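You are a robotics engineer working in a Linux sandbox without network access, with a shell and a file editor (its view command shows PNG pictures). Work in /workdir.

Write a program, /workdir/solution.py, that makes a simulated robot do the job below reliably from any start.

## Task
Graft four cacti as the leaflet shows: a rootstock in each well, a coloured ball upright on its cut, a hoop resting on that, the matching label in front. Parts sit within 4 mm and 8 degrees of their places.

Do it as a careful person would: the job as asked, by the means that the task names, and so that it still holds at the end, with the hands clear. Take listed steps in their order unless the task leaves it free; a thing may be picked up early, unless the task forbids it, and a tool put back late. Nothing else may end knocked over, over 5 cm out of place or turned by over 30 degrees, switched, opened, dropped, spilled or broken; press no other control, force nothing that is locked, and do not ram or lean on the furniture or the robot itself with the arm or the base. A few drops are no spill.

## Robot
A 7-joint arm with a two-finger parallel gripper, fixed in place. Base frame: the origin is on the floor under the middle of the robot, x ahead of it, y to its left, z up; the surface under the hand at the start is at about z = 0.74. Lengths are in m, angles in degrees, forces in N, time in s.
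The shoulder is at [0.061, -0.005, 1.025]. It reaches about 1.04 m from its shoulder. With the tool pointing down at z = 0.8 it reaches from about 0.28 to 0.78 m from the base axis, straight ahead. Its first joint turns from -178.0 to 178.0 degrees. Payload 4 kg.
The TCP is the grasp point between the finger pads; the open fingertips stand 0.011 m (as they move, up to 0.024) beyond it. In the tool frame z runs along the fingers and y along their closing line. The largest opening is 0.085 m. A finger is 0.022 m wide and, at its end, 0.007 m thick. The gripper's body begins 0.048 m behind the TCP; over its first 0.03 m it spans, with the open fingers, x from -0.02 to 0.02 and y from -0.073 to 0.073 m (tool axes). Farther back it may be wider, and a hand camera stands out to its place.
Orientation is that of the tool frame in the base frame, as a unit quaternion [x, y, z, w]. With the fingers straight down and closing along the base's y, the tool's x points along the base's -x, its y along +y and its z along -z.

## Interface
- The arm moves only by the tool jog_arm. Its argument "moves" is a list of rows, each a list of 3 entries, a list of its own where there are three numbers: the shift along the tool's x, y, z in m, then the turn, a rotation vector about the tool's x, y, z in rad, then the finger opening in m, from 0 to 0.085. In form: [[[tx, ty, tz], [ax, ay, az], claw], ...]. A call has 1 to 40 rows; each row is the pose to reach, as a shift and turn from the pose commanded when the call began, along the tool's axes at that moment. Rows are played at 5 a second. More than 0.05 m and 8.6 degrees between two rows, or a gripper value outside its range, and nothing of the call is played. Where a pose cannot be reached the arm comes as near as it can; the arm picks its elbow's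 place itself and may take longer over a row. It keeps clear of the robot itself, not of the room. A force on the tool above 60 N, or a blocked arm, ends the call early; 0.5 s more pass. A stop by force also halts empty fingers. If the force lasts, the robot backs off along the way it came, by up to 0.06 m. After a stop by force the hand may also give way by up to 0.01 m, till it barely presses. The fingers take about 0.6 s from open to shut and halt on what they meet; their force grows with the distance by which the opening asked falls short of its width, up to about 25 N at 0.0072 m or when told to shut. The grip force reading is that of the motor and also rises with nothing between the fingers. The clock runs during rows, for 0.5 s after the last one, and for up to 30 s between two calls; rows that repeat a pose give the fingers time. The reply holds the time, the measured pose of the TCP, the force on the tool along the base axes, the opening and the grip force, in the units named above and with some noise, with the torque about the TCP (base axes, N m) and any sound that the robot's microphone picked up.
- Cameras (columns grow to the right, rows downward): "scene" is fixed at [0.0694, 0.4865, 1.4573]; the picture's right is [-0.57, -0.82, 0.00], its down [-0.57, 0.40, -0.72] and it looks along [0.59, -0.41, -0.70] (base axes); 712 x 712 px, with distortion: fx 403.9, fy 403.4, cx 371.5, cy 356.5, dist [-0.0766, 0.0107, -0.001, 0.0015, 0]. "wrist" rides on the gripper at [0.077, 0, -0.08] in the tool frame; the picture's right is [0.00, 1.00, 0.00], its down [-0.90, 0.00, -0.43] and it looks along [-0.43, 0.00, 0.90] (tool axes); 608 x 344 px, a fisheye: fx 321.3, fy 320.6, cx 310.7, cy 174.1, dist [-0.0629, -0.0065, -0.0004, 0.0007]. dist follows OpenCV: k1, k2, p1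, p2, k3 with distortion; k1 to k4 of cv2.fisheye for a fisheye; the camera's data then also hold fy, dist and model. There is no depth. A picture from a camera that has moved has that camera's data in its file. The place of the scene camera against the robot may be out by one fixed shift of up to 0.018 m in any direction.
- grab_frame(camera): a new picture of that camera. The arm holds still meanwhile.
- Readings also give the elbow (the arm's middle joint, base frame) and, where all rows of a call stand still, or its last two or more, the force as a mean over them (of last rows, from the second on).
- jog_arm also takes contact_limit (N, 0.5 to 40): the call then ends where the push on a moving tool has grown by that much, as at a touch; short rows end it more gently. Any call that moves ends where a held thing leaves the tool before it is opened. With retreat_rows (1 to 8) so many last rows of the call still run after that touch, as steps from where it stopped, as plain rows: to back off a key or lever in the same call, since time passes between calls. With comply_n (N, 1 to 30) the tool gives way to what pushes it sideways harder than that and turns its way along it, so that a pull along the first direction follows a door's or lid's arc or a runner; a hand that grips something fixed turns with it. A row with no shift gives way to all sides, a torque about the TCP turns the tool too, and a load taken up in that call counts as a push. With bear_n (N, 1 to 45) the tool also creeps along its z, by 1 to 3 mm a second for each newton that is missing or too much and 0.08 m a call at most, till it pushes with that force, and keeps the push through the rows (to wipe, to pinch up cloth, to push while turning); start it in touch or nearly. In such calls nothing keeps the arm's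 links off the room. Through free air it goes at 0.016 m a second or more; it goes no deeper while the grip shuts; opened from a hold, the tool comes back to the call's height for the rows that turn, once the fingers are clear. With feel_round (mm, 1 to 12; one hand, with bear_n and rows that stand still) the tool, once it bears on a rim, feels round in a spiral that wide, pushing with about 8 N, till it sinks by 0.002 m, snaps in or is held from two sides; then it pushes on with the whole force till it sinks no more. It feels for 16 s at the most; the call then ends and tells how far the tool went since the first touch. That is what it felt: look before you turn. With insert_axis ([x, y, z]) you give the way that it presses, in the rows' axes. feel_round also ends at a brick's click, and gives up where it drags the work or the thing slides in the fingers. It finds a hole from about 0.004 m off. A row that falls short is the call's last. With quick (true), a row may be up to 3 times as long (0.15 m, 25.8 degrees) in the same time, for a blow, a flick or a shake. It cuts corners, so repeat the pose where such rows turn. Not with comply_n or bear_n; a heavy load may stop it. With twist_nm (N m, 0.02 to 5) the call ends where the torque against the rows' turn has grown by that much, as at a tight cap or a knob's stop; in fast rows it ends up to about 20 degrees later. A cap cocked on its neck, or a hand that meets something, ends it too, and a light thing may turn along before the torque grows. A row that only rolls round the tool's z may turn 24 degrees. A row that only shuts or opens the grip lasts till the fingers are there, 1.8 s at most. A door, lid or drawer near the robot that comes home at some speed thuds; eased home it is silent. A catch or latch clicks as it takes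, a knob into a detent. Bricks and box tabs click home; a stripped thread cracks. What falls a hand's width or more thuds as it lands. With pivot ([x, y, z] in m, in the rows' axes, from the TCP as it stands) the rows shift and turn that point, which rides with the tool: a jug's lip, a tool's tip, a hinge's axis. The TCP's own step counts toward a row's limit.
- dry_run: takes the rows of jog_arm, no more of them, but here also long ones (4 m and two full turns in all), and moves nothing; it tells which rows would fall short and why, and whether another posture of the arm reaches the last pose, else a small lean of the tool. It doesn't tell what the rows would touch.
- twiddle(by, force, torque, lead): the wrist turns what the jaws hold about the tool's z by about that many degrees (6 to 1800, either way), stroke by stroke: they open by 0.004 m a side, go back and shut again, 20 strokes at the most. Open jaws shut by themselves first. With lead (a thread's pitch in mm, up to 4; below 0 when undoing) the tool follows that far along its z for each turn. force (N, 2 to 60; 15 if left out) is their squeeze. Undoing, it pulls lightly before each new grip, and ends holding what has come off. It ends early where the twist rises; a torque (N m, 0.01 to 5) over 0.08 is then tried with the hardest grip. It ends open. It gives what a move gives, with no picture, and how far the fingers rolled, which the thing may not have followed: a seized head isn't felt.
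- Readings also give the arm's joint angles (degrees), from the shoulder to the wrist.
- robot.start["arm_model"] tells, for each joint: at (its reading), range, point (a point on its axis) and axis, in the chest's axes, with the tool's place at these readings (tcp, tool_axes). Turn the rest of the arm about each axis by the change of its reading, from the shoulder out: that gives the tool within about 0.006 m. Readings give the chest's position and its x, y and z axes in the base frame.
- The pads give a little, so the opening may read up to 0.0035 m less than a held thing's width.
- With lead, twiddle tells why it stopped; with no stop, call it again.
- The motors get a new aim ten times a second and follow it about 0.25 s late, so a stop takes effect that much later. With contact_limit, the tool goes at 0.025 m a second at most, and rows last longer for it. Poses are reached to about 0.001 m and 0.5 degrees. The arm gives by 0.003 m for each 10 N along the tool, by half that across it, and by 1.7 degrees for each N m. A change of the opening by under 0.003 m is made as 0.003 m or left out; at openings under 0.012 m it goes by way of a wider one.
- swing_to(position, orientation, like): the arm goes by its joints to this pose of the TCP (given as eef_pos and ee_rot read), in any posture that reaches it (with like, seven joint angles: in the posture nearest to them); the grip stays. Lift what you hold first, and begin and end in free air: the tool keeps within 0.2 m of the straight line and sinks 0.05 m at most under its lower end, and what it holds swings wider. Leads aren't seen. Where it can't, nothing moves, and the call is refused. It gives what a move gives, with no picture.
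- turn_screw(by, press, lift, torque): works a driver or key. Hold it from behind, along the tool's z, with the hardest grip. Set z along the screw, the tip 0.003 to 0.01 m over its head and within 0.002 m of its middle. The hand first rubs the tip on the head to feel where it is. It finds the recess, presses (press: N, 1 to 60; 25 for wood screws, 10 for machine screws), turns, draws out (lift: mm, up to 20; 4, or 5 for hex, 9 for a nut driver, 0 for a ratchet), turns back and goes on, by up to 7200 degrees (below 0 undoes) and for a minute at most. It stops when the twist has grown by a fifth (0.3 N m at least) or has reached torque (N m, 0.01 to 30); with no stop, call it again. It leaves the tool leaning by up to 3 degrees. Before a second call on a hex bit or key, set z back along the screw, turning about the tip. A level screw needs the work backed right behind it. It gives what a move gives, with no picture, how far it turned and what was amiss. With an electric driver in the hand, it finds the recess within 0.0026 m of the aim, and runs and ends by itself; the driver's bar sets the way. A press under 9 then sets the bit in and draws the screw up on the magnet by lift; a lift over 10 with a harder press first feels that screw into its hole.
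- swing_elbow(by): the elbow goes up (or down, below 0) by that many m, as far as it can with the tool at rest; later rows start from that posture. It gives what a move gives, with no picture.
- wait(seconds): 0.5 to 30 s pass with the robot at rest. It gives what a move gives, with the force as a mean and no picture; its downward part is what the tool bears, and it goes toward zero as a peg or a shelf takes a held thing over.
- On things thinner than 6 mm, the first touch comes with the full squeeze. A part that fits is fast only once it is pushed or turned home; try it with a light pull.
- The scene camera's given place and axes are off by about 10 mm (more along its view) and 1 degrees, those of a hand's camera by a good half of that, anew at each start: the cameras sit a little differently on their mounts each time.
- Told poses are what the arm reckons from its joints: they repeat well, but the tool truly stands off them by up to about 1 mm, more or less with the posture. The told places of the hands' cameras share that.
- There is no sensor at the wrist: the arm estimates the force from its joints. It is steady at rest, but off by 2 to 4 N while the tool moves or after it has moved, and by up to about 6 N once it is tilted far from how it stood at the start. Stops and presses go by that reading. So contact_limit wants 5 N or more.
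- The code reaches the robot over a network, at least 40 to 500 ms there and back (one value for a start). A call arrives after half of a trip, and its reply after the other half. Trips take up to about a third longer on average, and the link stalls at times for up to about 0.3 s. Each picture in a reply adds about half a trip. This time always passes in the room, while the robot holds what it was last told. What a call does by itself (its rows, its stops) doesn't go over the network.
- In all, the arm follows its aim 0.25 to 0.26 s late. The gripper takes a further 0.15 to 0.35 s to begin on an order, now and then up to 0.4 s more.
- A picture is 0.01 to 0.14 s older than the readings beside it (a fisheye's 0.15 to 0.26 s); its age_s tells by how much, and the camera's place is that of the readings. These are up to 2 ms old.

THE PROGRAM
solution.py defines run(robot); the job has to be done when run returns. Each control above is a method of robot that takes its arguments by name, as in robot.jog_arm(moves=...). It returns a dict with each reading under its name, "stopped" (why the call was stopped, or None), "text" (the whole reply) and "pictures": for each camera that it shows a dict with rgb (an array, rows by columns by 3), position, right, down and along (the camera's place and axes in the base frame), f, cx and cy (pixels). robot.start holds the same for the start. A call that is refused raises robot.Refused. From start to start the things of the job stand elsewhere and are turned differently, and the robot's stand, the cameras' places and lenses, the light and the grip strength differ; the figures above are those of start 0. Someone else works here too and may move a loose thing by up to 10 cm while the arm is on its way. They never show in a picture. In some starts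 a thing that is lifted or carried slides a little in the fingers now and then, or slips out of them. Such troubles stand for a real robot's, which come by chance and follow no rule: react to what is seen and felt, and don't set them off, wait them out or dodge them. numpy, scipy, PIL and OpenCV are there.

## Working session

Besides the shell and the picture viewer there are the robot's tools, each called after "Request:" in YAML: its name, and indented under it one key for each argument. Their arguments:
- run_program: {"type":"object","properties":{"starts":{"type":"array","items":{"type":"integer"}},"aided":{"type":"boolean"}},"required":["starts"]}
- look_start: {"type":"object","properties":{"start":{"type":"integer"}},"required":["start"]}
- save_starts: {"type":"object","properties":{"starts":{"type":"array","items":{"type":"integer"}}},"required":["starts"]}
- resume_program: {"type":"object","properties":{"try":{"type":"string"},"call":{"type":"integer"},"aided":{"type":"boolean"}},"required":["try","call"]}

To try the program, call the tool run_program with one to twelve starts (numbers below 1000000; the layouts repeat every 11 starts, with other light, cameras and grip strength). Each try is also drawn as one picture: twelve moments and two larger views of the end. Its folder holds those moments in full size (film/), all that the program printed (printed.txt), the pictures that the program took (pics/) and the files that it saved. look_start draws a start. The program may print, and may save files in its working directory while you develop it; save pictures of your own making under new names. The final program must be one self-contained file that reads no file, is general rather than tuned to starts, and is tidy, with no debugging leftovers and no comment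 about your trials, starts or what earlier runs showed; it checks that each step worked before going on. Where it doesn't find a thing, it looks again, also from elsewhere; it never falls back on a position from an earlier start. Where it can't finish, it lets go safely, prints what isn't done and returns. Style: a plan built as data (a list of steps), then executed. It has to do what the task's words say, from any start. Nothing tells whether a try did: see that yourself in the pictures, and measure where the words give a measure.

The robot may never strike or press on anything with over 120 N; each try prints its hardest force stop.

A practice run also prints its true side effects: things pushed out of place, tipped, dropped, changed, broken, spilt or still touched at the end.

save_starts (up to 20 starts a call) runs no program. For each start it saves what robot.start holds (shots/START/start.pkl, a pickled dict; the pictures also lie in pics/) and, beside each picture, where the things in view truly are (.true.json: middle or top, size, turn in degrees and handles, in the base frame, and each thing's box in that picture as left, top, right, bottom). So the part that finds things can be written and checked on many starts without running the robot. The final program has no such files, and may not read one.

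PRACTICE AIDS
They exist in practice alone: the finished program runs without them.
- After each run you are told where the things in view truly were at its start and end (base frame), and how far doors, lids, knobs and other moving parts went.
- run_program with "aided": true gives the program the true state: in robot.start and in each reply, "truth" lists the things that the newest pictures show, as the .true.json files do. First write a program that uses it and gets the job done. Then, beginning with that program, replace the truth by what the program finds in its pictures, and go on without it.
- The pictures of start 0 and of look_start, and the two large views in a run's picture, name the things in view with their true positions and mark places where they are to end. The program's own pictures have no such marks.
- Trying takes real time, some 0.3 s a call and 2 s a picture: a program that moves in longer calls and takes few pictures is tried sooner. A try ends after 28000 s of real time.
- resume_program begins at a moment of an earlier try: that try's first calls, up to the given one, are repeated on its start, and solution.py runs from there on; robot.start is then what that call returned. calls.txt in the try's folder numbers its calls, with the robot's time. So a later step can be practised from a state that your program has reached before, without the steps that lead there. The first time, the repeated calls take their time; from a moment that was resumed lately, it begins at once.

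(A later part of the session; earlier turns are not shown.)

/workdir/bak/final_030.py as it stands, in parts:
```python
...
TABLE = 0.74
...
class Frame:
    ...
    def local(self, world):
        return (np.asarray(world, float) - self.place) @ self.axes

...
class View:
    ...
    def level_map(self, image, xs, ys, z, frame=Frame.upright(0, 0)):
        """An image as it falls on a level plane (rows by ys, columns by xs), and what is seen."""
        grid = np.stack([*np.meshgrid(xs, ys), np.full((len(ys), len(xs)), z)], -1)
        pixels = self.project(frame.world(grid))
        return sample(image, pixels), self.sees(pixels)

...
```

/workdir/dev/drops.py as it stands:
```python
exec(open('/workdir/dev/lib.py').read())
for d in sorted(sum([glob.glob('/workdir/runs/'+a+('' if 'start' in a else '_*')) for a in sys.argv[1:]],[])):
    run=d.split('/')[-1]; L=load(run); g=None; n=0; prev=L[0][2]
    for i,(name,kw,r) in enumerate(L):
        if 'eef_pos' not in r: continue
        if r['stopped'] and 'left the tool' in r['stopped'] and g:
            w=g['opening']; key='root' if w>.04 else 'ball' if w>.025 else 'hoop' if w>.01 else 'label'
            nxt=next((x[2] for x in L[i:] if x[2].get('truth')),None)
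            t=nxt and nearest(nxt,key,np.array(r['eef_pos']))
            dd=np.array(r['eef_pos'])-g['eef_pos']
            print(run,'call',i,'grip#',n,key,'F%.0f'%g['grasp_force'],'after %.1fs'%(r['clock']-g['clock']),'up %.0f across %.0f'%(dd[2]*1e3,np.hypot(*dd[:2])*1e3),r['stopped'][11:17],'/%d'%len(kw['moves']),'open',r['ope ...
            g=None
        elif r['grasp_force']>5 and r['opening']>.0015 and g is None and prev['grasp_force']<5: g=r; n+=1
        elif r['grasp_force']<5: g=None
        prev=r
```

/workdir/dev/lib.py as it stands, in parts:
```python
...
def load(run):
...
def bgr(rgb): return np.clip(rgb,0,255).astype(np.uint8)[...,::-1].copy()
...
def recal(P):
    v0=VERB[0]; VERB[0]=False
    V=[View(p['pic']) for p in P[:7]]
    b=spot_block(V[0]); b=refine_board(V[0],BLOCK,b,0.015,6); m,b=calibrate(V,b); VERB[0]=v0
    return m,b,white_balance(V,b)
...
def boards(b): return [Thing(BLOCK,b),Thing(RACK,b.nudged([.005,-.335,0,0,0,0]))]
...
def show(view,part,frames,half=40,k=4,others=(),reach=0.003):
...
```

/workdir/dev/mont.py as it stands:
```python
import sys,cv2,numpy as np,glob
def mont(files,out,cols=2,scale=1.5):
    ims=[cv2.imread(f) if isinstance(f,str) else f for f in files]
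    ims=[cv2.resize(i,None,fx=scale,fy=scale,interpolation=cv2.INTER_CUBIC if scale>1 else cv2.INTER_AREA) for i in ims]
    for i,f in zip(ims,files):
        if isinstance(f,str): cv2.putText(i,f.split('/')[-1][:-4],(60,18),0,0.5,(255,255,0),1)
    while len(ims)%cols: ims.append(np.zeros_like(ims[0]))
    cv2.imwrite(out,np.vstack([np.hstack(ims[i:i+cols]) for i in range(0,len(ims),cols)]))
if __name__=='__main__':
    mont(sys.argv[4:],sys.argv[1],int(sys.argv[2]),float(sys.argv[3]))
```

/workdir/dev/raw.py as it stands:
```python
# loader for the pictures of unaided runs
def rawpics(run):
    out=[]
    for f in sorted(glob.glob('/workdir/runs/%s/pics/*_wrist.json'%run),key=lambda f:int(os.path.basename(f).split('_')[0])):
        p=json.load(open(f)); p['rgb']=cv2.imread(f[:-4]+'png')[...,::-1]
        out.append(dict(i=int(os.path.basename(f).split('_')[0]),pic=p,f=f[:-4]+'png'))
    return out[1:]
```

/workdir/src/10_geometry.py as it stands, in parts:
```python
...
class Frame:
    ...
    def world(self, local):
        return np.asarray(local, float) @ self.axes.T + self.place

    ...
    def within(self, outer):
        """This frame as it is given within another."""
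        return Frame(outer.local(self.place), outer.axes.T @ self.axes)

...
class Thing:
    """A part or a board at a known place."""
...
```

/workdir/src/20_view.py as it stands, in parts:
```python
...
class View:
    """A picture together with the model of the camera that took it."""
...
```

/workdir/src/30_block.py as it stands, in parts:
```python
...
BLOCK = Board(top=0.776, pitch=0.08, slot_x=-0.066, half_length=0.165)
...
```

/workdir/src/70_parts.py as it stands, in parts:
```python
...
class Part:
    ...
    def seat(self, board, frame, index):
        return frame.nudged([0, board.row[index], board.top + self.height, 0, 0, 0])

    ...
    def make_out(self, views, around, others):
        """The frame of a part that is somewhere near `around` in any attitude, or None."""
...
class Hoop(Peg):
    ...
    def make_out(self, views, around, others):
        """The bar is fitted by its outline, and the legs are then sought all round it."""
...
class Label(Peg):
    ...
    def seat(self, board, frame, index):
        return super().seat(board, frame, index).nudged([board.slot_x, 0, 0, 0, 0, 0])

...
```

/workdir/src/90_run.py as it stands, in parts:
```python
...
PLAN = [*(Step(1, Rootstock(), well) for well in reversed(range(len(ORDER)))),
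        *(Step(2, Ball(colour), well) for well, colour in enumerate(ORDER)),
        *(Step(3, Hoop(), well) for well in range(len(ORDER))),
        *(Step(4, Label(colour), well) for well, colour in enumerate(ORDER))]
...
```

View /workdir/v/m1.png

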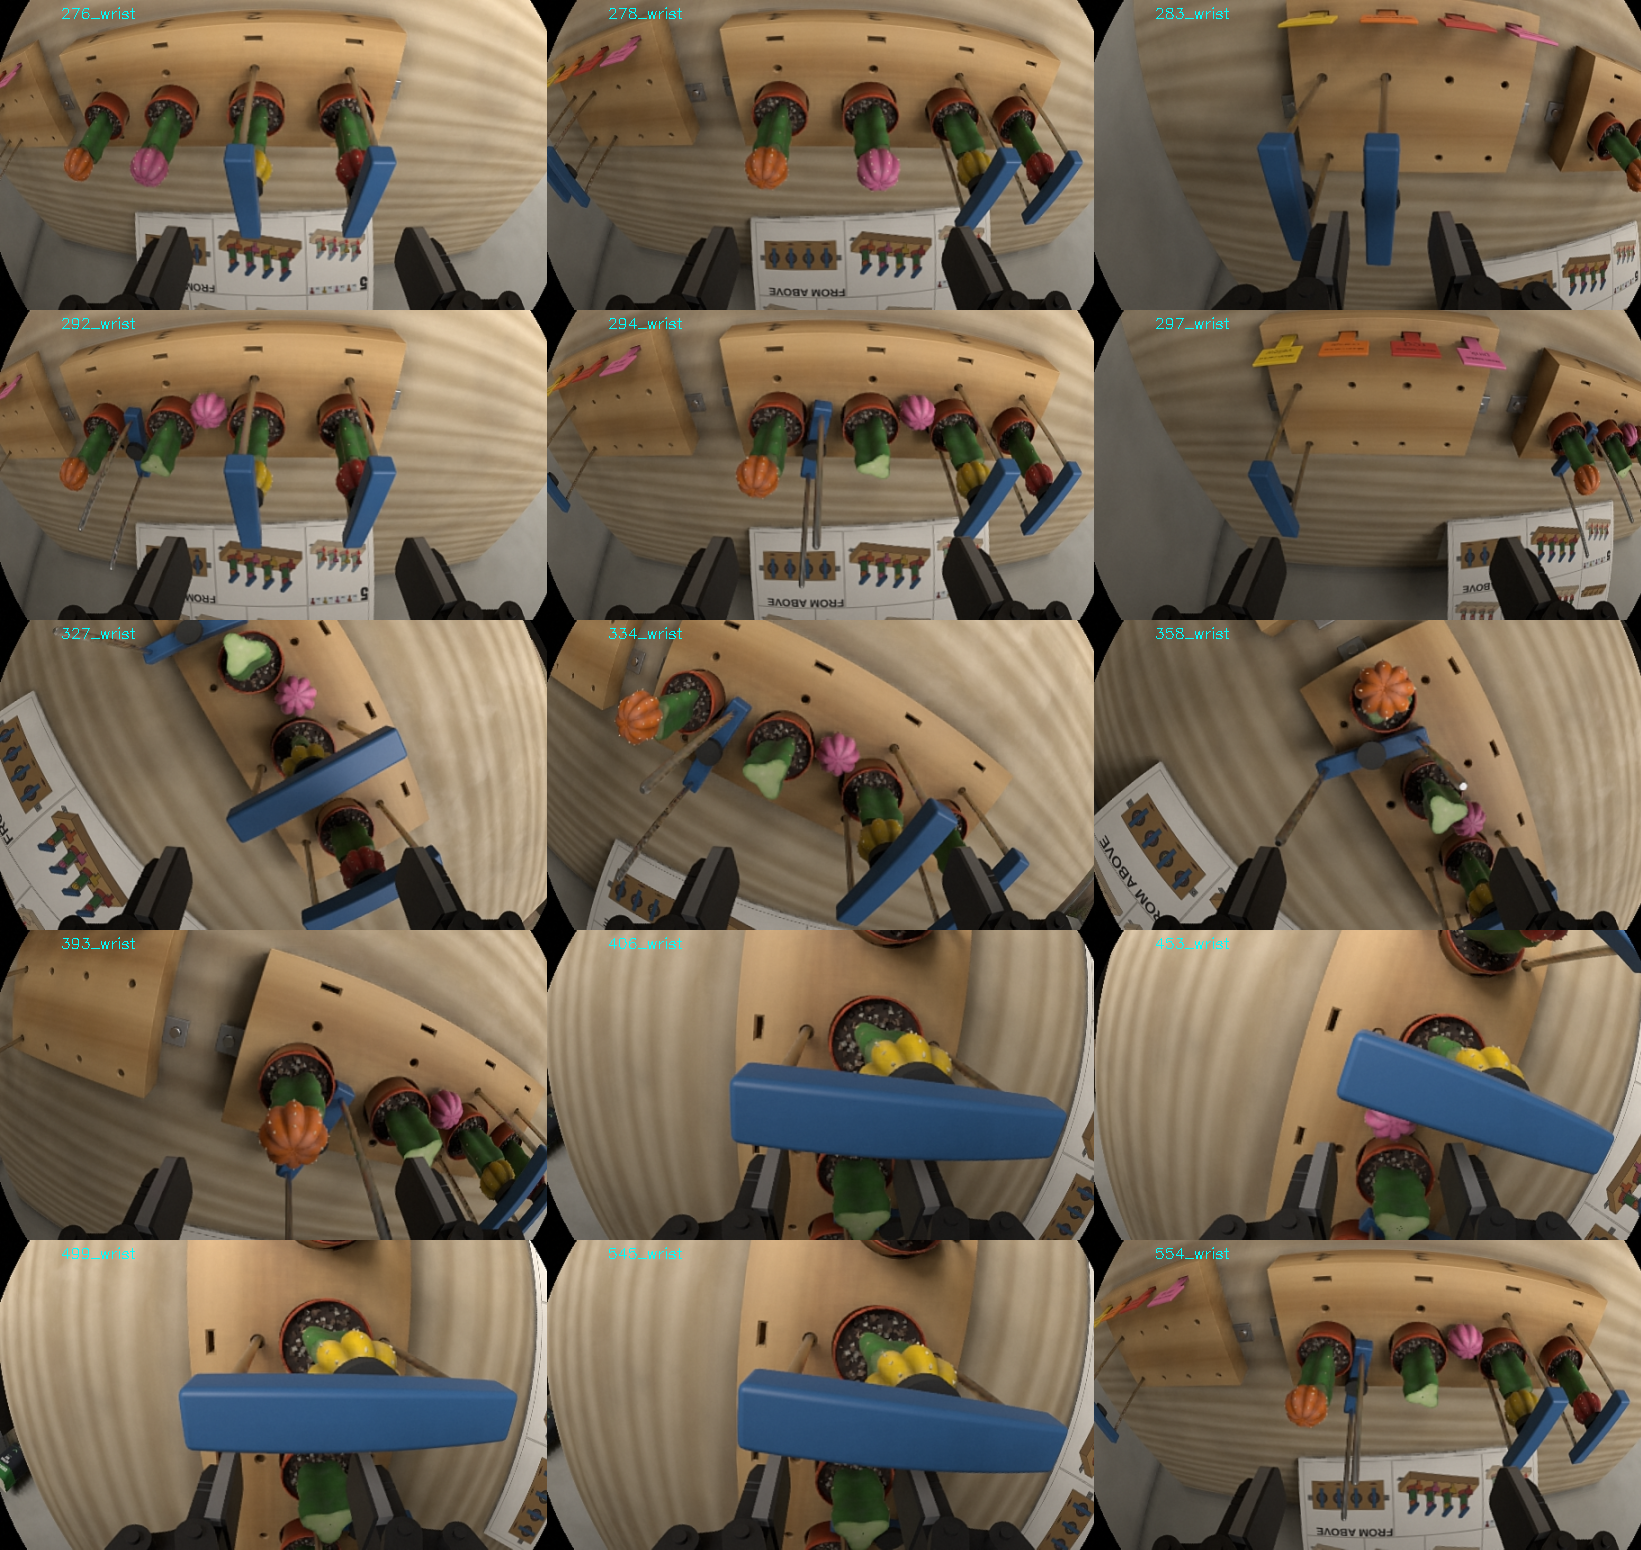

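```bash
cd /workdir && export OMP_NUM_THREADS=1; ls runs | cut -d_ -f1 | uniq -c | tr '\n' ' '; ls runs/*/log.pkl | cut -d/ -f2 | cut -d_ -f1 | uniq | tr '\n' ' '; python3 dev/drops.py $(ls runs/*/log.pkl | cut -d/ -f2 | grep -E '^0(09|1|2|3)') 2>&1 | cut -c1-190
```

```text
      1 002       1 003       1 004       1 005       1 006       1 007      10 008       1 009       6 010       8 011       1 012       4 013       4 016       3 017       1 018       4 019       4 020       3 021       4 022       4 023       4 024       4 025       6 026       4 027       6 028      11 029      11 030      11 031       3 032 003 005 006 007 008 009 010 011 012 013 016 017 018 019 020 021 022 023 024 025 026 027 028 029 032 010_start1 call 181 grip# 9 hoop F39 after 1.9s up 34 across 0 row 5: /7 open 0.0019 (array([0.008, 0.002]), 0.812, 3)
010_start1 call 260 grip# 13 hoop F39 after 2.2s up 45 across 0 row 7: /7 open 0.0012 (array([0.016, 0.001]), 0.812, 3)
010_start1 call 321 grip# 16 label F33 after 4.2s up 66 across 44 row 6: /36 open 0.0 (array([-0.019, -0.021]), 0.741, 90)
010_start1 call 359 grip# 17 label F33 after 4.5s up 66 across 44 row 6: /25 open 0.0 (array([-0.022, -0.035]), 0.741, 90)
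011_start1 call 126 grip# 6 ball F16 after 2.1s up 72 across 0 row 6: /11 open 0.0248 (array([0.001, 0.001]), 0.753, 2)
011_start1 call 414 grip# 16 label F33 after 5.6s up 68 across 99 row 11 /25 open 0.0 None
011_start1 call 452 grip# 17 label F33 after 7.2s up 73 across 237 row 20 /26 open 0.0 (array([-0.004, -0.052]), 0.772, 1)
011_start11 call 68 grip# 3 root F19 after 2.3s up 98 across 0 row 7: /10 open 0.0444 (array([0.065, 0.074]), 0.785, 0)
011_start9 call 250 grip# 10 hoop F29 after 5.7s up 46 across 151 row 11 /11 open 0.0015 (array([-0.08 ,  0.096]), 0.811, 142)
013_start9 call 120 grip# 4 root F19 after 4.0s up 58 across 79 row 5: /13 open 0.0445 (array([0.067, 0.004]), 0.764, 84)
013_start9 call 463 grip# 14 hoop F28 after 2.1s up 52 across 1 row 7: /7 open 0.0025 (array([ 0.026, -0.002]), 0.812, 3)
016_start110 call 354 grip# 14 label F25 after 2.7s up 73 across 0 row 8: /18 open 0.0 (array([ 0.048, -0.213]), 0.782, 0)
016_start112 call 114 grip# 3 root F20 after 5.0s up 58 across 195 row 10 /17 open 0.0424 (array([0.045, 0.016]), 0.787, 6)
016_start112 call 484 grip# 18 label F15 after 7.5s up 50 across 416 row 24 /34 open 0.0 (array([-0.039, -0.063]), 0.741, 90)
019_start102 call 294 grip# 10 ball F21 after 6.8s up 113 across 250 row 24 /32 open 0.025 (array([0.005, 0.042]), 0.754, 172)
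019_start102 call 707 grip# 23 label F30 after 7.1s up 49 across 221 row 23 /26 open 0.0 (array([-0.041, -0.009]), 0.741, 90)
019_start102 call 809 grip# 25 ball F36 after 10.0s up 94 across 448 row 31 /33 open 0.0195 (array([0.165, 0.266]), 0.853, 0)
019_start9 call 166 grip# 5 root F16 after 4.0s up 58 across 61 row 5: /10 open 0.0431 (array([0.095, 0.048]), 0.764, 84)
020_start103 call 75 grip# 3 root F20 after 5.2s up 58 across 241 row 12 /16 open 0.0432 (array([0.015, 0.045]), 0.821, 0)
021_start103 call 397 grip# 14 label F31 after 1.9s up 29 across 0 row 4: /15 open 0.0 (array([-0.203, -0.034]), 0.782, 4)
021_start103 call 430 grip# 15 label F30 after 1.9s up 30 across 1 row 4: /15 open 0.0 (array([-0.202, -0.032]), 0.782, 4)
021_start103 call 679 grip# 22 label F28 after 5.5s up 44 across 210 row 16 /26 open 0.0 (array([ 0.009, -0.065]), 0.772, 0)
022_start103 call 281 grip# 12 hoop F34 after 2.0s up 59 across 0 row 7: /7 open 0.0029 (array([0.026, 0.006]), 0.812, 3)
022_start103 call 331 grip# 14 root F34 after 2.8s up 79 across 1 row 9: /16 open 0.0664 (array([0.177, 0.105]), 0.795, 0)
022_start103 call 1154 grip# 24 hoop F34 after 1.7s up 45 across 1 row 5: /7 open 0.0016 (array([0.027, 0.   ]), 0.812, 3)
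022_start108 call 390 grip# 12 root F28 after 4.3s up 52 across 73 row 10 /13 open 0.0663 (array([ 0.178, -0.126]), 0.795, 0)
022_start108 call 1063 grip# 25 label F22 after 1.7s up 44 across 1 row 6: /6 open 0.0 (array([-0.005, -0.02 ]), 0.782, 0)
023_start103 call 403 grip# 18 label F28 after 1.7s up 44 across 0 row 6: /6 open 0.0 (array([ 0.003, -0.02 ]), 0.782, 0)
024_start113 call 142 grip# 6 ball F18 after 1.9s up 31 across 0 row 5: /5 open 0.0247 (array([ 0.003, -0.004]), 0.753, 0)
024_start113 call 308 grip# 12 hoop F35 after 6.2s up 58 across 213 row 17 /40 open 0.0016 (array([-0.036, -0.   ]), 0.751, 90)
024_start113 call 429 grip# 14 root F36 after 88.6s up 81 across 209 row 4: /4 open 0.0663 (array([0.044, 0.18 ]), 0.795, 0)
024_start113 call 1015 grip# 21 ball F36 after 2.1s up 60 across 2 row 7: /8 open 0.0099 None
025_start113 call 184 grip# 8 ball F17 after 8.0s up 114 across 354 row 30 /35 open 0.0252 (array([0.066, 0.068]), 0.853, 0)
025_start113 call 556 grip# 20 root F36 after 9.6s up 147 across 212 row 20 /40 open 0.066 (array([0.173, 0.063]), 0.795, 0)
025_start113 call 609 grip# 22 hoop F36 after 1.8s up 48 across 0 row 6: /7 open 0.0029 (array([ 0.028, -0.003]), 0.812, 3)
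025_start117 call 39 grip# 1 root F30 after 3.8s up 57 across 110 row 6: /19 open 0.0444 (array([0.005, 0.134]), 0.764, 84)
025_start117 call 317 grip# 12 label F42 after 8.7s up 147 across 194 row 14 /40 open 0.0 (array([ 0.089, -0.194]), 0.782, 0)
025_start118 call 329 grip# 12 root F29 after 1.5s up 39 across 1 row 5: /7 open 0.0664 (array([ 0.326, -0.013]), 0.795, 0)
025_start118 call 507 grip# 18 hoop F29 after 8.5s up 58 across 338 row 29 /40 open 0.0016 (array([0.174, 0.094]), 0.818, 0)
025_start118 call 576 grip# 19 hoop F29 after 5.5s up 58 across 179 row 14 /40 open 0.0016 (array([ 0.087, -0.06 ]), 0.781, 90)
025_start118 call 628 grip# 20 root F28 after 1.0s up 16 across 0 row 2: /9 open 0.0664 (array([0.012, 0.117]), 0.795, 0)
025_start118 call 682 grip# 22 label F26 after 4.9s up 53 across 124 row 11 /20 open 0.0 (array([ 0.088, -0.286]), 0.782, 0)
026_start125 call 229 grip# 9 ball F20 after 5.9s up 12 across 319 row 17 /36 open 0.0236 (array([-0.008,  0.043]), 0.753, 180)
028_start131 call 31 grip# 1 root F19 after 2.5s up 59 across 1 row 7: /7 open 0.0436 (array([0.024, 0.   ]), 0.785, 0)
028_start131 call 67 grip# 2 root F19 after 2.8s up 59 across 0 row 7: /7 open 0.0436 (array([0.045, 0.05 ]), 0.764, 84)
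028_start131 call 944 grip# 28 hoop F33 after 2.0s up 43 across 0 row 6: /6 open 0.0 (array([ 0.124, -0.002]), 0.818, 0)
028_start132 call 36 grip# 1 root F18 after 1.7s up 45 across 0 row 5: /7 open 0.0445 (array([-0.008,  0.004]), 0.785, 0)
028_start132 call 582 grip# 14 root F18 after 2.4s up 59 across 1 row 7: /7 open 0.0431 (array([ 0.01 , -0.007]), 0.785, 0)
028_start132 call 704 grip# 19 ball F16 after 7.5s up 112 across 309 row 28 /37 open 0.0249 (array([0.012, 0.042]), 0.753, 180)
028_start133 call 88 grip# 3 root F20 after 3.6s up 58 across 87 row 5: /16 open 0.0444 (array([0.116, 0.145]), 0.785, 0)
028_start133 call 291 grip# 6 root F17 after 12.4s up 48 across 431 row 10 /40 open 0.0437 (array([-0.016, -0.068]), 0.764, 84)
028_start133 call 436 grip# 11 ball F20 after 6.2s up 12 across 311 row 21 /39 open 0.0248 (array([-0.012, -0.136]), 0.753, 180)
028_start133 call 1077 grip# 24 ball F17 after 2.7s up 18 across 5 row 6: /20 open 0.0252 (array([0.007, 0.005]), 0.754, 128)
028_start134 call 478 grip# 16 hoop F30 after 1.6s up 42 across 0 row 5: /7 open 0.0016 (array([ 0.013, -0.023]), 0.812, 3)
028_start134 call 494 grip# 17 hoop F30 after 7.4s up 57 across 281 row 23 /40 open 0.0016 (array([0.069, 0.086]), 0.751, 90)
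028_start134 call 839 grip# 29 label F24 after 1.5s up 41 across 1 row 5: /6 open 0.0 (array([-0.016, -0.011]), 0.782, 0)
028_start134 call 859 grip# 30 label F24 after 3.6s up 44 across 60 row 6: /39 open 0.0 (array([-0.032,  0.005]), 0.741, 90)
028_start134 call 896 grip# 31 hoop F30 after 7.8s up 44 across 135 row 27 /40 open 0.0 (array([ 0.231, -0.057]), 0.818, 0)
029_start141 call 75 grip# 3 root F20 after 2.4s up 42 across 1 row 5: /7 open 0.0428 (array([-0.001,  0.003]), 0.785, 0)
029_start141 call 327 grip# 13 hoop F42 after 5.8s up 58 across 261 row 14 /17 open 0.0012 (array([0.045, 0.102]), 0.818, 0)
029_start144 call 254 grip# 10 hoop F34 after 6.0s up 58 across 176 row 15 /40 open 0.002 (array([-0.176,  0.064]), 0.751, 90)
029_start144 call 396 grip# 15 label F28 after 5.5s up 45 across 206 row 15 /34 open 0.0 (array([-0.001, -0.082]), 0.754, 73)
029_start144 call 504 grip# 19 label F28 after 4.6s up 44 across 110 row 11 /26 open 0.0 (array([ 0.03 , -0.065]), 0.741, 90)
029_start146 call 32 grip# 1 root F19 after 5.0s up 58 across 128 row 7: /21 open 0.0445 (array([0.051, 0.067]), 0.764, 84)
029_start146 call 168 grip# 6 root F19 after 2.2s up 34 across 0 row 5: /7 open 0.0445 (array([ 0.003, -0.006]), 0.785, 0)
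029_start146 call 473 grip# 19 label F33 after 4.6s up 43 across 103 row 10 /26 open 0.0 (array([-0.01 , -0.071]), 0.741, 90)
029_start150 call 324 grip# 14 label F28 after 6.1s up 44 across 291 row 19 /35 open 0.0 (array([ 0.005, -0.053]), 0.754, 73)
032_start3012 call 171 grip# 6 ball F8 after 7.4s up 113 across 201 row 22 /32 open 0.0245 (array([-0.005, -0.007]), 0.753, 0)
032_start3014 call 74 grip# 3 root F17 after 2.5s up 52 across 1 row 7: /7 open 0.0429 (array([0.002, 0.058]), 0.764, 84)
032_start3014 call 311 grip# 12 hoop F30 after 1.9s up 43 across 1 row 5: /7 open 0.0016 (array([ 0.026, -0.004]), 0.812, 3)
032_start3014 call 373 grip# 15 hoop F30 after 1.9s up 49 across 1 row 6: /7 open 0.0026 (array([ 0.024, -0.008]), 0.812, 3)
032_start3014 call 411 grip# 17 hoop F30 after 5.4s up 56 across 257 row 13 /17 open 0.0026 (array([0.049, 0.106]), 0.818, 0)
```

```bash
cd /workdir && export OMP_NUM_THREADS=1; time timeout 560 python3 dev/fallplan.py 60 pot ball label
```

```text
pot
  Counter({'s': 45, 'ls': 10, 'X': 5})
  2s
  X L4 done3 (-0.079 0.281) z0.740 lean84 top-158
  X L7 done2 (0.092 0.109) z0.740 lean84 top99
  X L5 done0 (0.084 0.164) z0.740 lean84 top-104
  X L1 done0 (0.121 -0.159) z0.740 lean84 top-117
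  X L8 done3 (-0.079 0.188) z0.740 lean84 top32
ball
  Counter({'ls': 30, 's': 16, 'ols': 7, 'os': 6, 'X': 1})
  6s
  X L0 done4 (-0.070 0.191) z0.740 lean52 top23
label
  Counter({'ls': 35, 's': 10, 'lX': 8, 'X': 4, 'os': 2, 'ols': 1})
  3s
  X L9 done15 (0.049 0.043) z0.776 lean90 top91
  X L10 done14 (0.076 -0.277) z0.740 lean90 top-72
  lX L0 done12 (-0.070 -0.079) z0.776 lean90 top23
  X L3 done15 (0.037 0.068) z0.776 lean90 top104
  lX L2 done12 (-0.028 -0.410) z0.770 lean90 top95
  lX L7 done12 (-0.126 -0.415) z0.740 lean90 top112
  lX L2 done12 (0.042 -0.330) z0.770 lean90 top-72
  lX L3 done12 (-0.191 -0.499) z0.740 lean90 top173
  lX L7 done12 (-0.145 0.004) z0.740 lean90 top-136
  X L4 done12 (0.037 -0.141) z0.776 lean90 top57
  lX L7 done12 (-0.023 -0.490) z0.740 lean90 top-85
  lX L3 done12 (-0.080 0.089) z0.776 lean90 top133
real	2m24.881s
user	4m42.149s
sys	0m0.490s
```

```bash
cd /workdir && awk '/grab_frame/{n++} {print n-2, $0}' runs/031_start3014/calls.txt | awk '$1>=67 && $1<=69 || $1>=90 && $1<=93' | tr '\n' ';'; echo; cat runs/031_start3017/printed.txt; grep -h -B3 -A3 'miss \[' runs/02[6-9]*/out.txt runs/032*/out.txt | cut -c1-260 | grep -E 'miss|relocate|TROUBLE'; grep -c cramped runs/02[6-9]*/out.txt | grep -v ':0'; grep -l "out of reach" runs/0[23]*/printed.txt
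```

```text
67 242 535.2 s grab_frame;67 243 537.8 s jog_arm;68 244 538.0 s grab_frame;68 245 539.3 s jog_arm;68 246 542.2 s jog_arm;68 247 544.4 s jog_arm;68 248 546.8 s jog_arm;68 249 553.7 s jog_arm;68 250 555.4 s jog_arm;68 251 557.3 s jog_arm;68 252 559.6 s jog_arm;69 253 559.9 s grab_frame;69 254 562.3 s jog_arm;90 314 703.2 s grab_frame;90 315 704.6 s jog_arm;90 316 709.5 s jog_arm;91 317 709.8 s grab_frame;91 318 714.0 s jog_arm;92 319 714.3 s grab_frame;92 320 719.6 s jog_arm;92 321 721.4 s jog_arm;92 322 723.3 s jog_arm;92 323 724.9 s swing_to;92 324 726.0 s jog_arm;92 325 728.3 s jog_arm;93 326 728.5 s grab_frame;93 327 730.9 s jog_arm;
Trouble with the rootstock at well 3: it slipped out of the fingers.
Trouble with the rootstock at well 1: it slipped out of the fingers.
Trouble with the yellow ball at well 2: it slipped out of the fingers.
Trouble with the pink ball at well 3: the fingers did not close on it.
Trouble with the red label at well 1: it slipped out of the fingers.
Trouble with the yellow label at well 2: it slipped out of the fingers.
Trouble with the pink label at well 3: a pose is out of reach.
While putting a part away: a pose is out of reach.
While letting go: a pose is out of reach.
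Trouble with looking round: it slipped out of the fingers.
All four cacti are grafted.
  miss [ 0.    -0.002  0.01 ] [-0.323 -0.454 -0.618] P(0.4111 -0.1753 0.7832 h-100.5 t-64.3) -20.2196 [-27.3, 78.3, 52.4, 87.5, -68.8, 117.7, -175.1]
  TROUBLE a pose is out of reach
  miss [-0.    -0.002  0.037] [ 0.113  0.109 -0.016] P(0.4031 -0.2053 0.7987 h-100.1 t-63.8) -21.3565 [-28.6, 77.7, 51.6, 86.5, -67.7, 117.5, -175.6]
  miss [-0.121 -0.003  0.059] [-0.393 -0.295 -0.644] P(0.4076 -0.1729 0.9400 h-100.0 t-63.9) -28.7363 [-28.3, 74.9, 52.5, 88.3, -66.1, 118.1, -175.1]
runs/028_start128/out.txt:1
runs/028_start132/out.txt:1
runs/028_start134/out.txt:1
runs/022_start103/printed.txt
runs/028_start132/printed.txt
runs/031_start3014/printed.txt
runs/031_start3017/printed.txt
```

```bash
cd /workdir && cat > solution.py <<'E'
def run(robot):
    print({k: v for k, v in robot.start.items() if k in ('text',)})
    print(list(robot.start))
E
grep -n swing_to runs/031_start3017/calls.txt; wc -l runs/031_start3017/calls.txt; n=$(grep swing_to runs/031_start3017/calls.txt | tail -1 | cut -d' ' -f1); sed -n "$((n-16)),$((n+3))p" runs/031_start3017/calls.txt
```

```text
2:2 16.5 s swing_to
847:847 1819.6 s swing_to
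973 runs/031_start3017/calls.txt
831 1766.8 s grab_frame
832 1769.6 s jog_arm
833 1774.0 s jog_arm
834 1774.0 s grab_frame
835 1775.0 s jog_arm
836 1777.8 s jog_arm
837 1782.2 s jog_arm
838 1784.3 s jog_arm
839 1786.9 s jog_arm
840 1789.7 s jog_arm
841 1798.8 s jog_arm
842 1801.5 s jog_arm
843 1805.3 s jog_arm
844 1807.1 s jog_arm
845 1808.0 s jog_arm
846 1810.9 s swing_elbow
847 1819.6 s swing_to
848 1824.8 s jog_arm
849 1826.3 s jog_arm
850 1828.1 s jog_arm
```

Request:
resume_program:
  try: "031_start3014"
  call: 320

```text
start 3014: the program ran to its end; ended at 720 s after 0 calls; force stops 0; side effects: graft hoop is still touched; picture: runs/033_start3014/film.png
truly, at the start (base frame, m): potted rootstock middle [0.776, -0.052, 0.785], turned -69.0 degrees; red cactus ball middle [0.553, 0.107, 0.753], turned -122.0 degrees; grafting hoop middle [0.553, -0.415, 0.812], turned -13.0 degrees; red plant label middle [0.455, -0.442, 0.782], turned -103.0 degrees; potted rootstock middle [0.714, 0.206, 0.785], turned -80.0 degrees; yellow cactus ball middle [0.619, 0.06, 0.753], turned -114.0 degrees; grafting hoop middle [0.542, -0.464, 0.812], turned -13.0 degrees; yellow plant label middle [0.432, -0.539, 0.782], turned -103.0 degrees; potted rootstock middle [0.782, 0.088, 0.785], turned -95.0 degrees; pink cactus ball middle [0.577, 0.167, 0.753], turned -79.0 degrees; grafting hoop middle [0.53, -0.513, 0.812], turned -13.0 degrees; pink plant label middle [0.466, -0.393, 0.782], turned -103.0 degrees; potted rootstock middle [0.842, 0.152, 0.785], turned -110.0 degrees; orange cactus ball middle [0.538, 0.05, 0.753], turned -127.0 degrees; grafting hoop middle [0.519, -0.561, 0.812], turned -13.0 degrees; orange plant label middle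 [0.443, -0.49, 0.782], turned -103.0 degrees
truly, at the end (base frame, m): potted rootstock middle [0.58, -0.279, 0.796], turned -102.0 degrees; red cactus ball middle [0.635, -0.043, 0.853], turned -135.0 degrees; grafting hoop middle [0.635, -0.042, 0.818], turned -13.0 degrees; red plant label middle [0.453, -0.441, 0.782], turned -103.0 degrees; potted rootstock middle [0.617, -0.119, 0.795], turned -109.0 degrees; yellow cactus ball middle [0.617, -0.12, 0.853], turned -102.0 degrees; grafting hoop middle [0.617, -0.12, 0.818], turned -13.0 degrees; yellow plant label middle [0.432, -0.539, 0.782], turned -103.0 degrees; potted rootstock middle [0.599, -0.197, 0.795], turned -95.0 degrees; pink cactus ball middle [0.592, -0.155, 0.789], turned 150.0 degrees; grafting hoop middle [0.621, -0.27, 0.844], turned 157.0 degrees; pink plant label middle [0.466, -0.393, 0.782], turned -103.0 degrees; potted rootstock middle [0.635, -0.042, 0.795], turned -168.0 degrees; orange cactus ball middle [0.576, -0.284, 0.853], turned -176.0 degrees; grafting hoop middle [0.519, -0.561, 0.812], turned -13.0 degrees; orange plant label middle [0.442, -0.49, 0.782], turned -103.0 degrees
{'text': "clock: 719.6\neef_pos: [0.5762, -0.2838, 0.9076]\nee_rot: [-0.036, 0.999, 0.005, 0.01]\nwrist_force: [-4.2, 0.3, 17.6]\nmoment: [0.44, -0.03, 0.24]\nopening: 0.0813\ngrasp_force: 0.2\njoint angles: [-21.6, 44.2, 16.0, 67.4, -13.0, 69.4, -138.2]\nelbow: [0.332, -0.1128, 1.3249]\njoints allow a turn about the tool's z of: [50.0, -360.0]\nchest position: [-0.0005, 0.0003, 1.0249]\nchest axes: [[1.0, 0.0, 0.0005], [0.0, 1.0, -0.0002], [-0.0005, 0.0002, 1.0]]"}
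['stopped', 'text', 'clock', 'eef_pos', 'ee_rot', 'wrist_force', 'moment', 'opening', 'grasp_force', 'joint angles', 'elbow', "joints allow a turn about the tool's z of", 'chest position', 'chest axes', 'pictures', 'arm_model']
```

```bash
cd /workdir && cat > dev/tmp2.py <<'E'
exec(open('/workdir/dev/lib.py').read()); exec(open('/workdir/dev/raw.py').read())
P=rawpics('031_start3014'); m,b,bal=recal(P)
V=[View(p['pic'],m,bal,boards(b)) for p in P[73:78]]
O=[Thing(s.part,s.part.seat(BLOCK,b,s.well)) for s in PLAN[:10] if s not in PLAN[6:8]]
part=Hoop(); f=part.make_out(V,b.world([.03,-.08,.77]),O)
print(f, f.within(b), f.within(b).axes, f.world([0,0,-.062]))
mont([show(v,part,[f],150,2) for v in V],'/workdir/v/m1.png',3,.8)
E
export OMP_NUM_THREADS=1; python3 dev/tmp2.py
```

```text
   fit hoop 5 F(0.6258 -0.2562 0.7842 y155.7 l143.5) 0.3406113537117904
   fit hoop 5 F(0.6158 -0.2521 0.7829 y156.7 l143.7) 0.5286343612334802
   fit hoop 5 F(0.6158 -0.2521 0.7829 y156.7 l143.7) 0.5330396475770925
   fit hoop 5 F(0.6158 -0.2521 0.7829 y156.7 l178.3) 0.5286343612334802
   fit hoop 5 F(0.6157 -0.2527 0.7825 y156.3 l179.5) 0.7847533632286996
   fit hoop 5 F(0.6157 -0.2527 0.7825 y156.3 l179.5) 0.7847533632286996
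F(0.6157 -0.2527 0.7825 y156.3 l179.5) F(0.0293 -0.0900 0.7825 y169.5 l179.5) [[-0.9832  0.1826 -0.0063]
 [ 0.1825  0.9832  0.0071]
 [ 0.0075  0.0059 -1.    ]] [ 0.6159 -0.2532  0.8445]
```

View /workdir/v/m1.png

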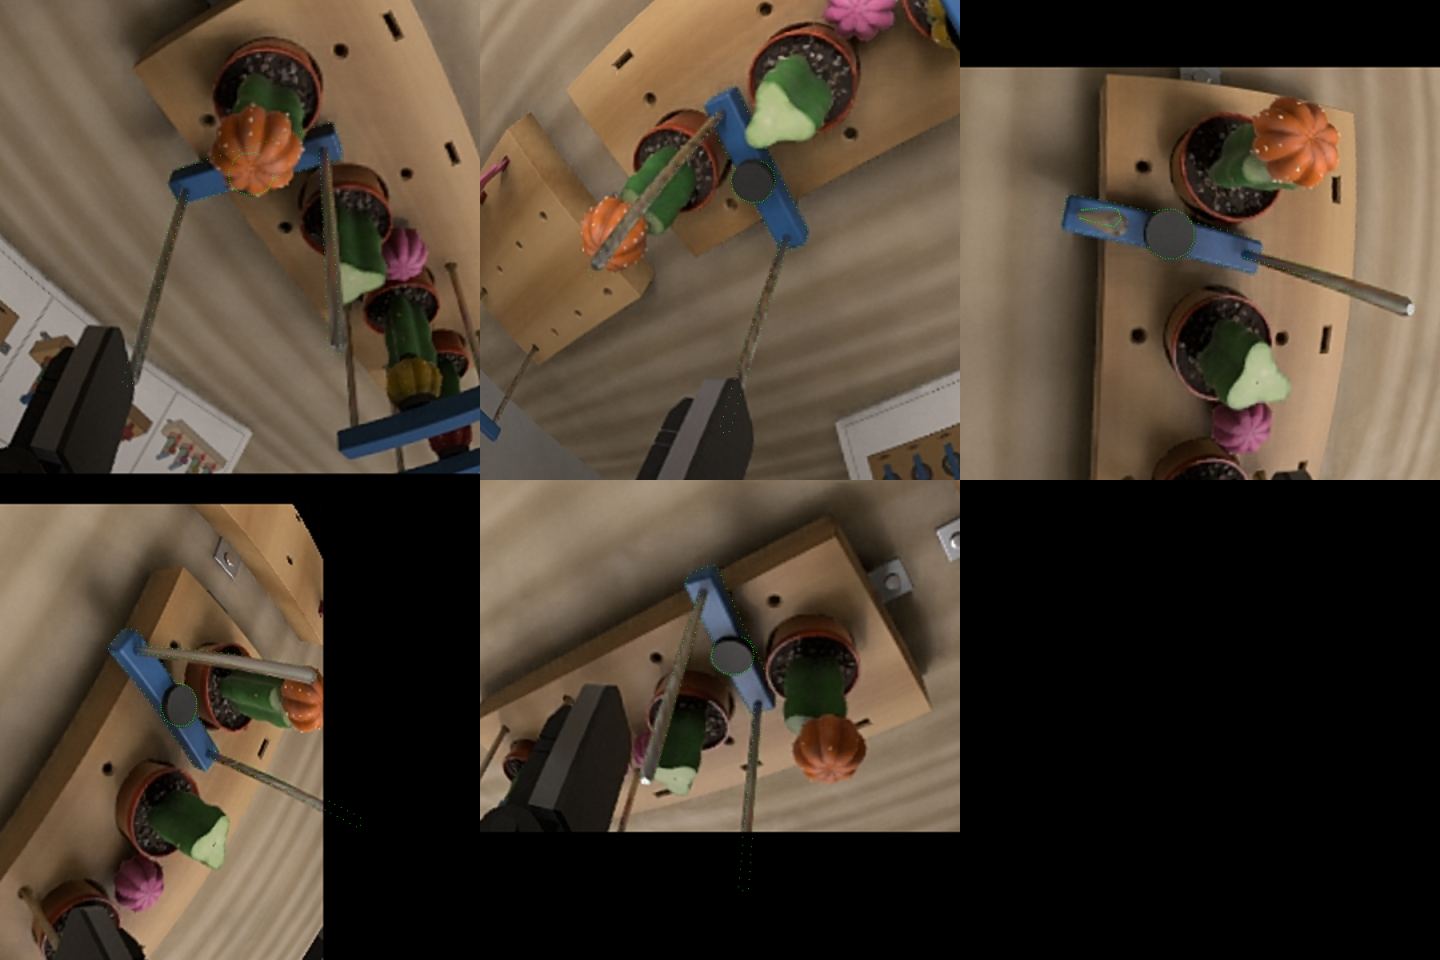

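Request:
resume_program:
  try: "031_start3017"
  call: 841

```text
start 3017: the program ran to its end; ended at 1799 s after 0 calls; force stops 0; side effects: graft label red is still touched; picture: runs/034_start3017/film.png
truly, at the start (base frame, m): potted rootstock middle [0.659, 0.135, 0.785], turned 145.0 degrees; red cactus ball middle [0.509, 0.131, 0.753], turned -168.0 degrees; grafting hoop middle [0.539, -0.38, 0.812], turned -10.0 degrees; red plant label middle [0.442, -0.411, 0.782], turned -100.0 degrees; potted rootstock middle [0.656, 0.247, 0.785], turned -100.0 degrees; yellow cactus ball middle [0.585, 0.113, 0.753], turned -108.0 degrees; grafting hoop middle [0.53, -0.429, 0.812], turned -10.0 degrees; yellow plant label middle [0.424, -0.51, 0.782], turned -100.0 degrees; potted rootstock middle [0.788, 0.091, 0.785], turned -134.0 degrees; pink cactus ball middle [0.594, 0.328, 0.753], turned 55.0 degrees; grafting hoop middle [0.521, -0.479, 0.812], turned -10.0 degrees; pink plant label middle [0.451, -0.362, 0.782], turned -100.0 degrees; potted rootstock middle [0.85, 0.169, 0.785], turned -97.0 degrees; orange cactus ball middle [0.443, 0.119, 0.753], turned -70.0 degrees; grafting hoop middle [0.512, -0.528, 0.812], turned -10.0 degrees; orange plant label middle [0.433, -0.461, 0.782], turned -100.0 degrees
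truly, at the end (base frame, m): potted rootstock middle [0.558, -0.238, 0.795], turned 100.0 degrees; red cactus ball middle [0.602, -0.004, 0.853], turned -178.0 degrees; grafting hoop middle [0.601, -0.004, 0.818], turned -10.0 degrees; red plant label middle [0.409, -0.081, 0.837], turned -92.0 degrees; potted rootstock middle [0.574, -0.159, 0.795], turned -141.0 degrees; yellow cactus ball middle [0.588, -0.083, 0.853], turned 170.0 degrees; grafting hoop middle [0.587, -0.082, 0.818], turned -10.0 degrees; yellow plant label middle [0.522, -0.07, 0.788], turned -100.0 degrees; potted rootstock middle [0.602, -0.002, 0.795], turned 101.0 degrees; pink cactus ball middle [0.573, -0.16, 0.853], turned -10.0 degrees; grafting hoop middle [0.573, -0.16, 0.818], turned -10.0 degrees; pink plant label middle [0.451, -0.362, 0.782], turned -100.0 degrees; potted rootstock middle [0.587, -0.082, 0.795], turned -168.0 degrees; orange cactus ball middle [0.558, -0.24, 0.853], turned -109.0 degrees; grafting hoop middle [0.559, -0.239, 0.818], turned -10.0 degrees; orange plant label middle [0.433, -0.461, 0.782], turned -100.0 degrees
{'text': "clock: 1798.8\neef_pos: [0.397, -0.0592, 0.8659]\nee_rot: [-0.046, 0.932, -0.307, 0.185]\nwrist_force: [0.3, 3.1, -0.5]\nmoment: [-0.25, -0.04, -0.29]\nopening: 0.034\ngrasp_force: 42.9\njoint angles: [57.2, 30.0, 40.9, 143.2, 81.3, 22.2, 85.0]\nelbow: [0.181, 0.176, 1.387]\njoints allow a turn about the tool's z of: [360.0, -90.0]\nchest position: [0.0, -0.0, 1.0249]\nchest axes: [[1.0, 0.0, 0.0], [0.0, 1.0, 0.0], [0.0, 0.0, 1.0]]"}
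['stopped', 'text', 'clock', 'eef_pos', 'ee_rot', 'wrist_force', 'moment', 'opening', 'grasp_force', 'joint angles', 'elbow', "joints allow a turn about the tool's z of", 'chest position', 'chest axes', 'pictures', 'arm_model']
```

```bash
cd /workdir && cp bak/final_030.py solution.py; cat > dev/tmp2.py <<'E'
exec(open('/workdir/dev/lib.py').read()); exec(open('/workdir/dev/raw.py').read())
ims=[]
for s in range(3011,3022):
    fs=sorted(glob.glob('/workdir/runs/031_start%d/pics/0*_wrist.json'%s))
    P=[]
    for f in fs[1:]:
        p=json.load(open(f)); p['rgb']=cv2.imread(f[:-4]+'png')[...,::-1]; P.append(dict(pic=p))
    try: m,b,bal=recal(P)
    except Exception: m,b,bal=recal(P[1:])
    V=[View(p['pic'],m,bal) for p in P]
    v=next(v for v in V if np.linalg.norm(b.local(v.place)-[-.155,.07,.987])<.02)
    im,seen=v.level_map(v.rgb,np.arange(0,.3,.001),np.arange(-.25,.2,.001),TABLE,b)
    im=bgr(im*seen[...,None])
    for x in (100,150,200): cv2.line(im,(x,0),(x,450),(0,255,0),1)
    cv2.putText(im,'L%d'%(s%11),(5,20),0,.7,(255,255,0),2); ims.append(im)
mont(ims,'/workdir/v/m1.png',6,.8)
E
export OMP_NUM_THREADS=1; python3 dev/tmp2.py
```

```text
Traceback (most recent call last):
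  File "/workdir/dev/tmp2.py", line 11, in <module>
    v=next(v for v in V if np.linalg.norm(b.local(v.place)-[-.155,.07,.987])<.02)
StopIteration
```

View /workdir/v/m1.png

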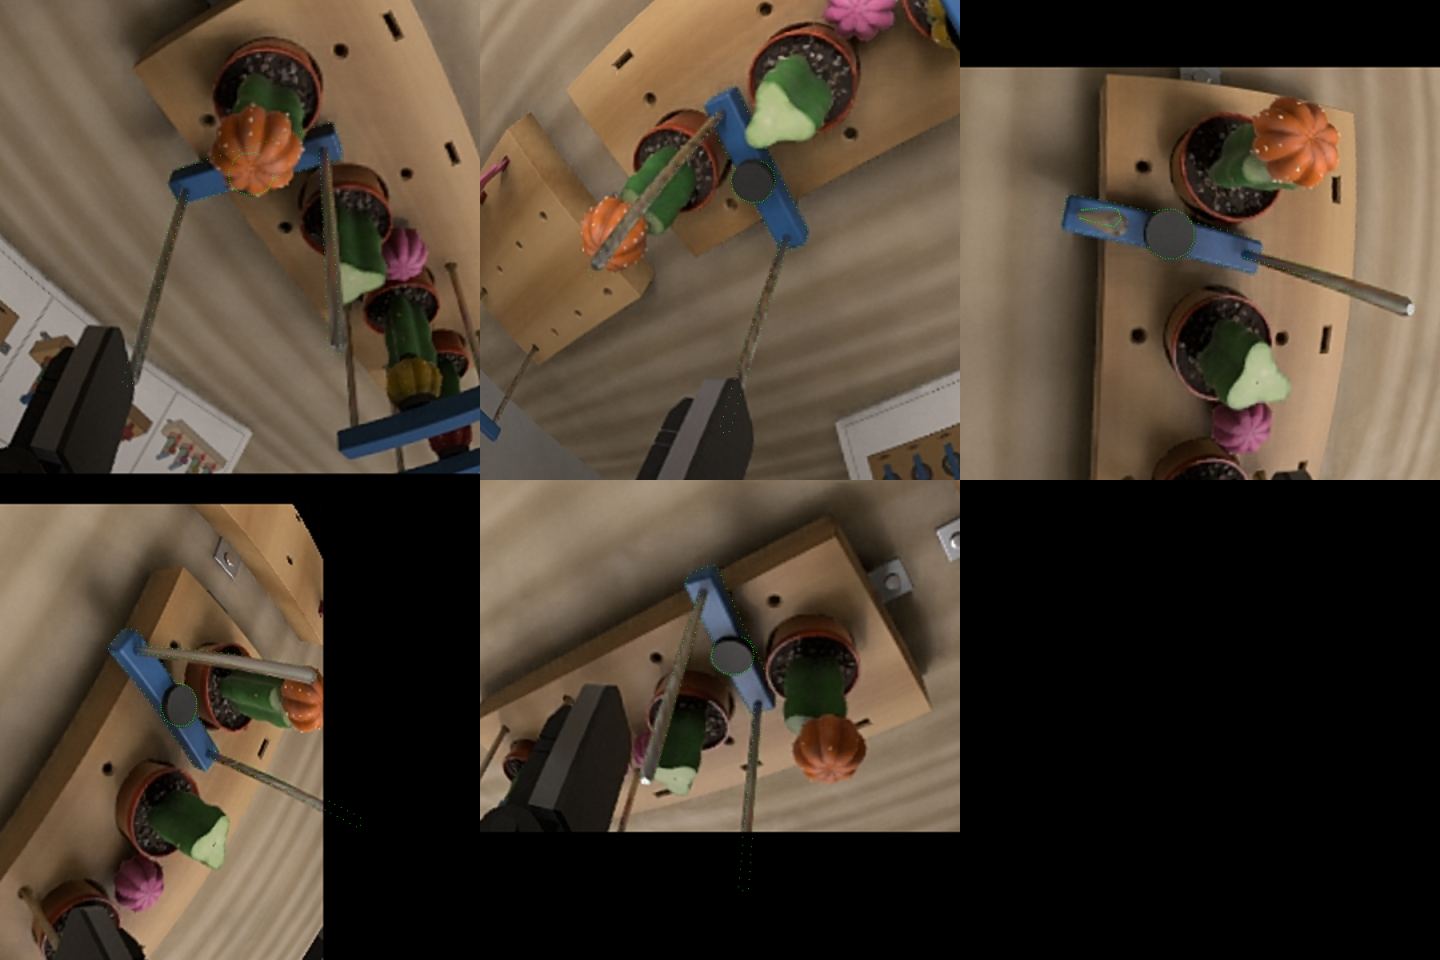

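```bash
cd /workdir && sed -i 's/v=next(v for v in V if np.linalg.norm(b.local(v.place)-\[-.155,.07,.987\])<.02)/v=min(V,key=lambda v:np.linalg.norm(b.local(v.place)-[-.155,.07,.987]))/' dev/tmp2.py; export OMP_NUM_THREADS=1; python3 dev/tmp2.py
```

```text
(no output)
```

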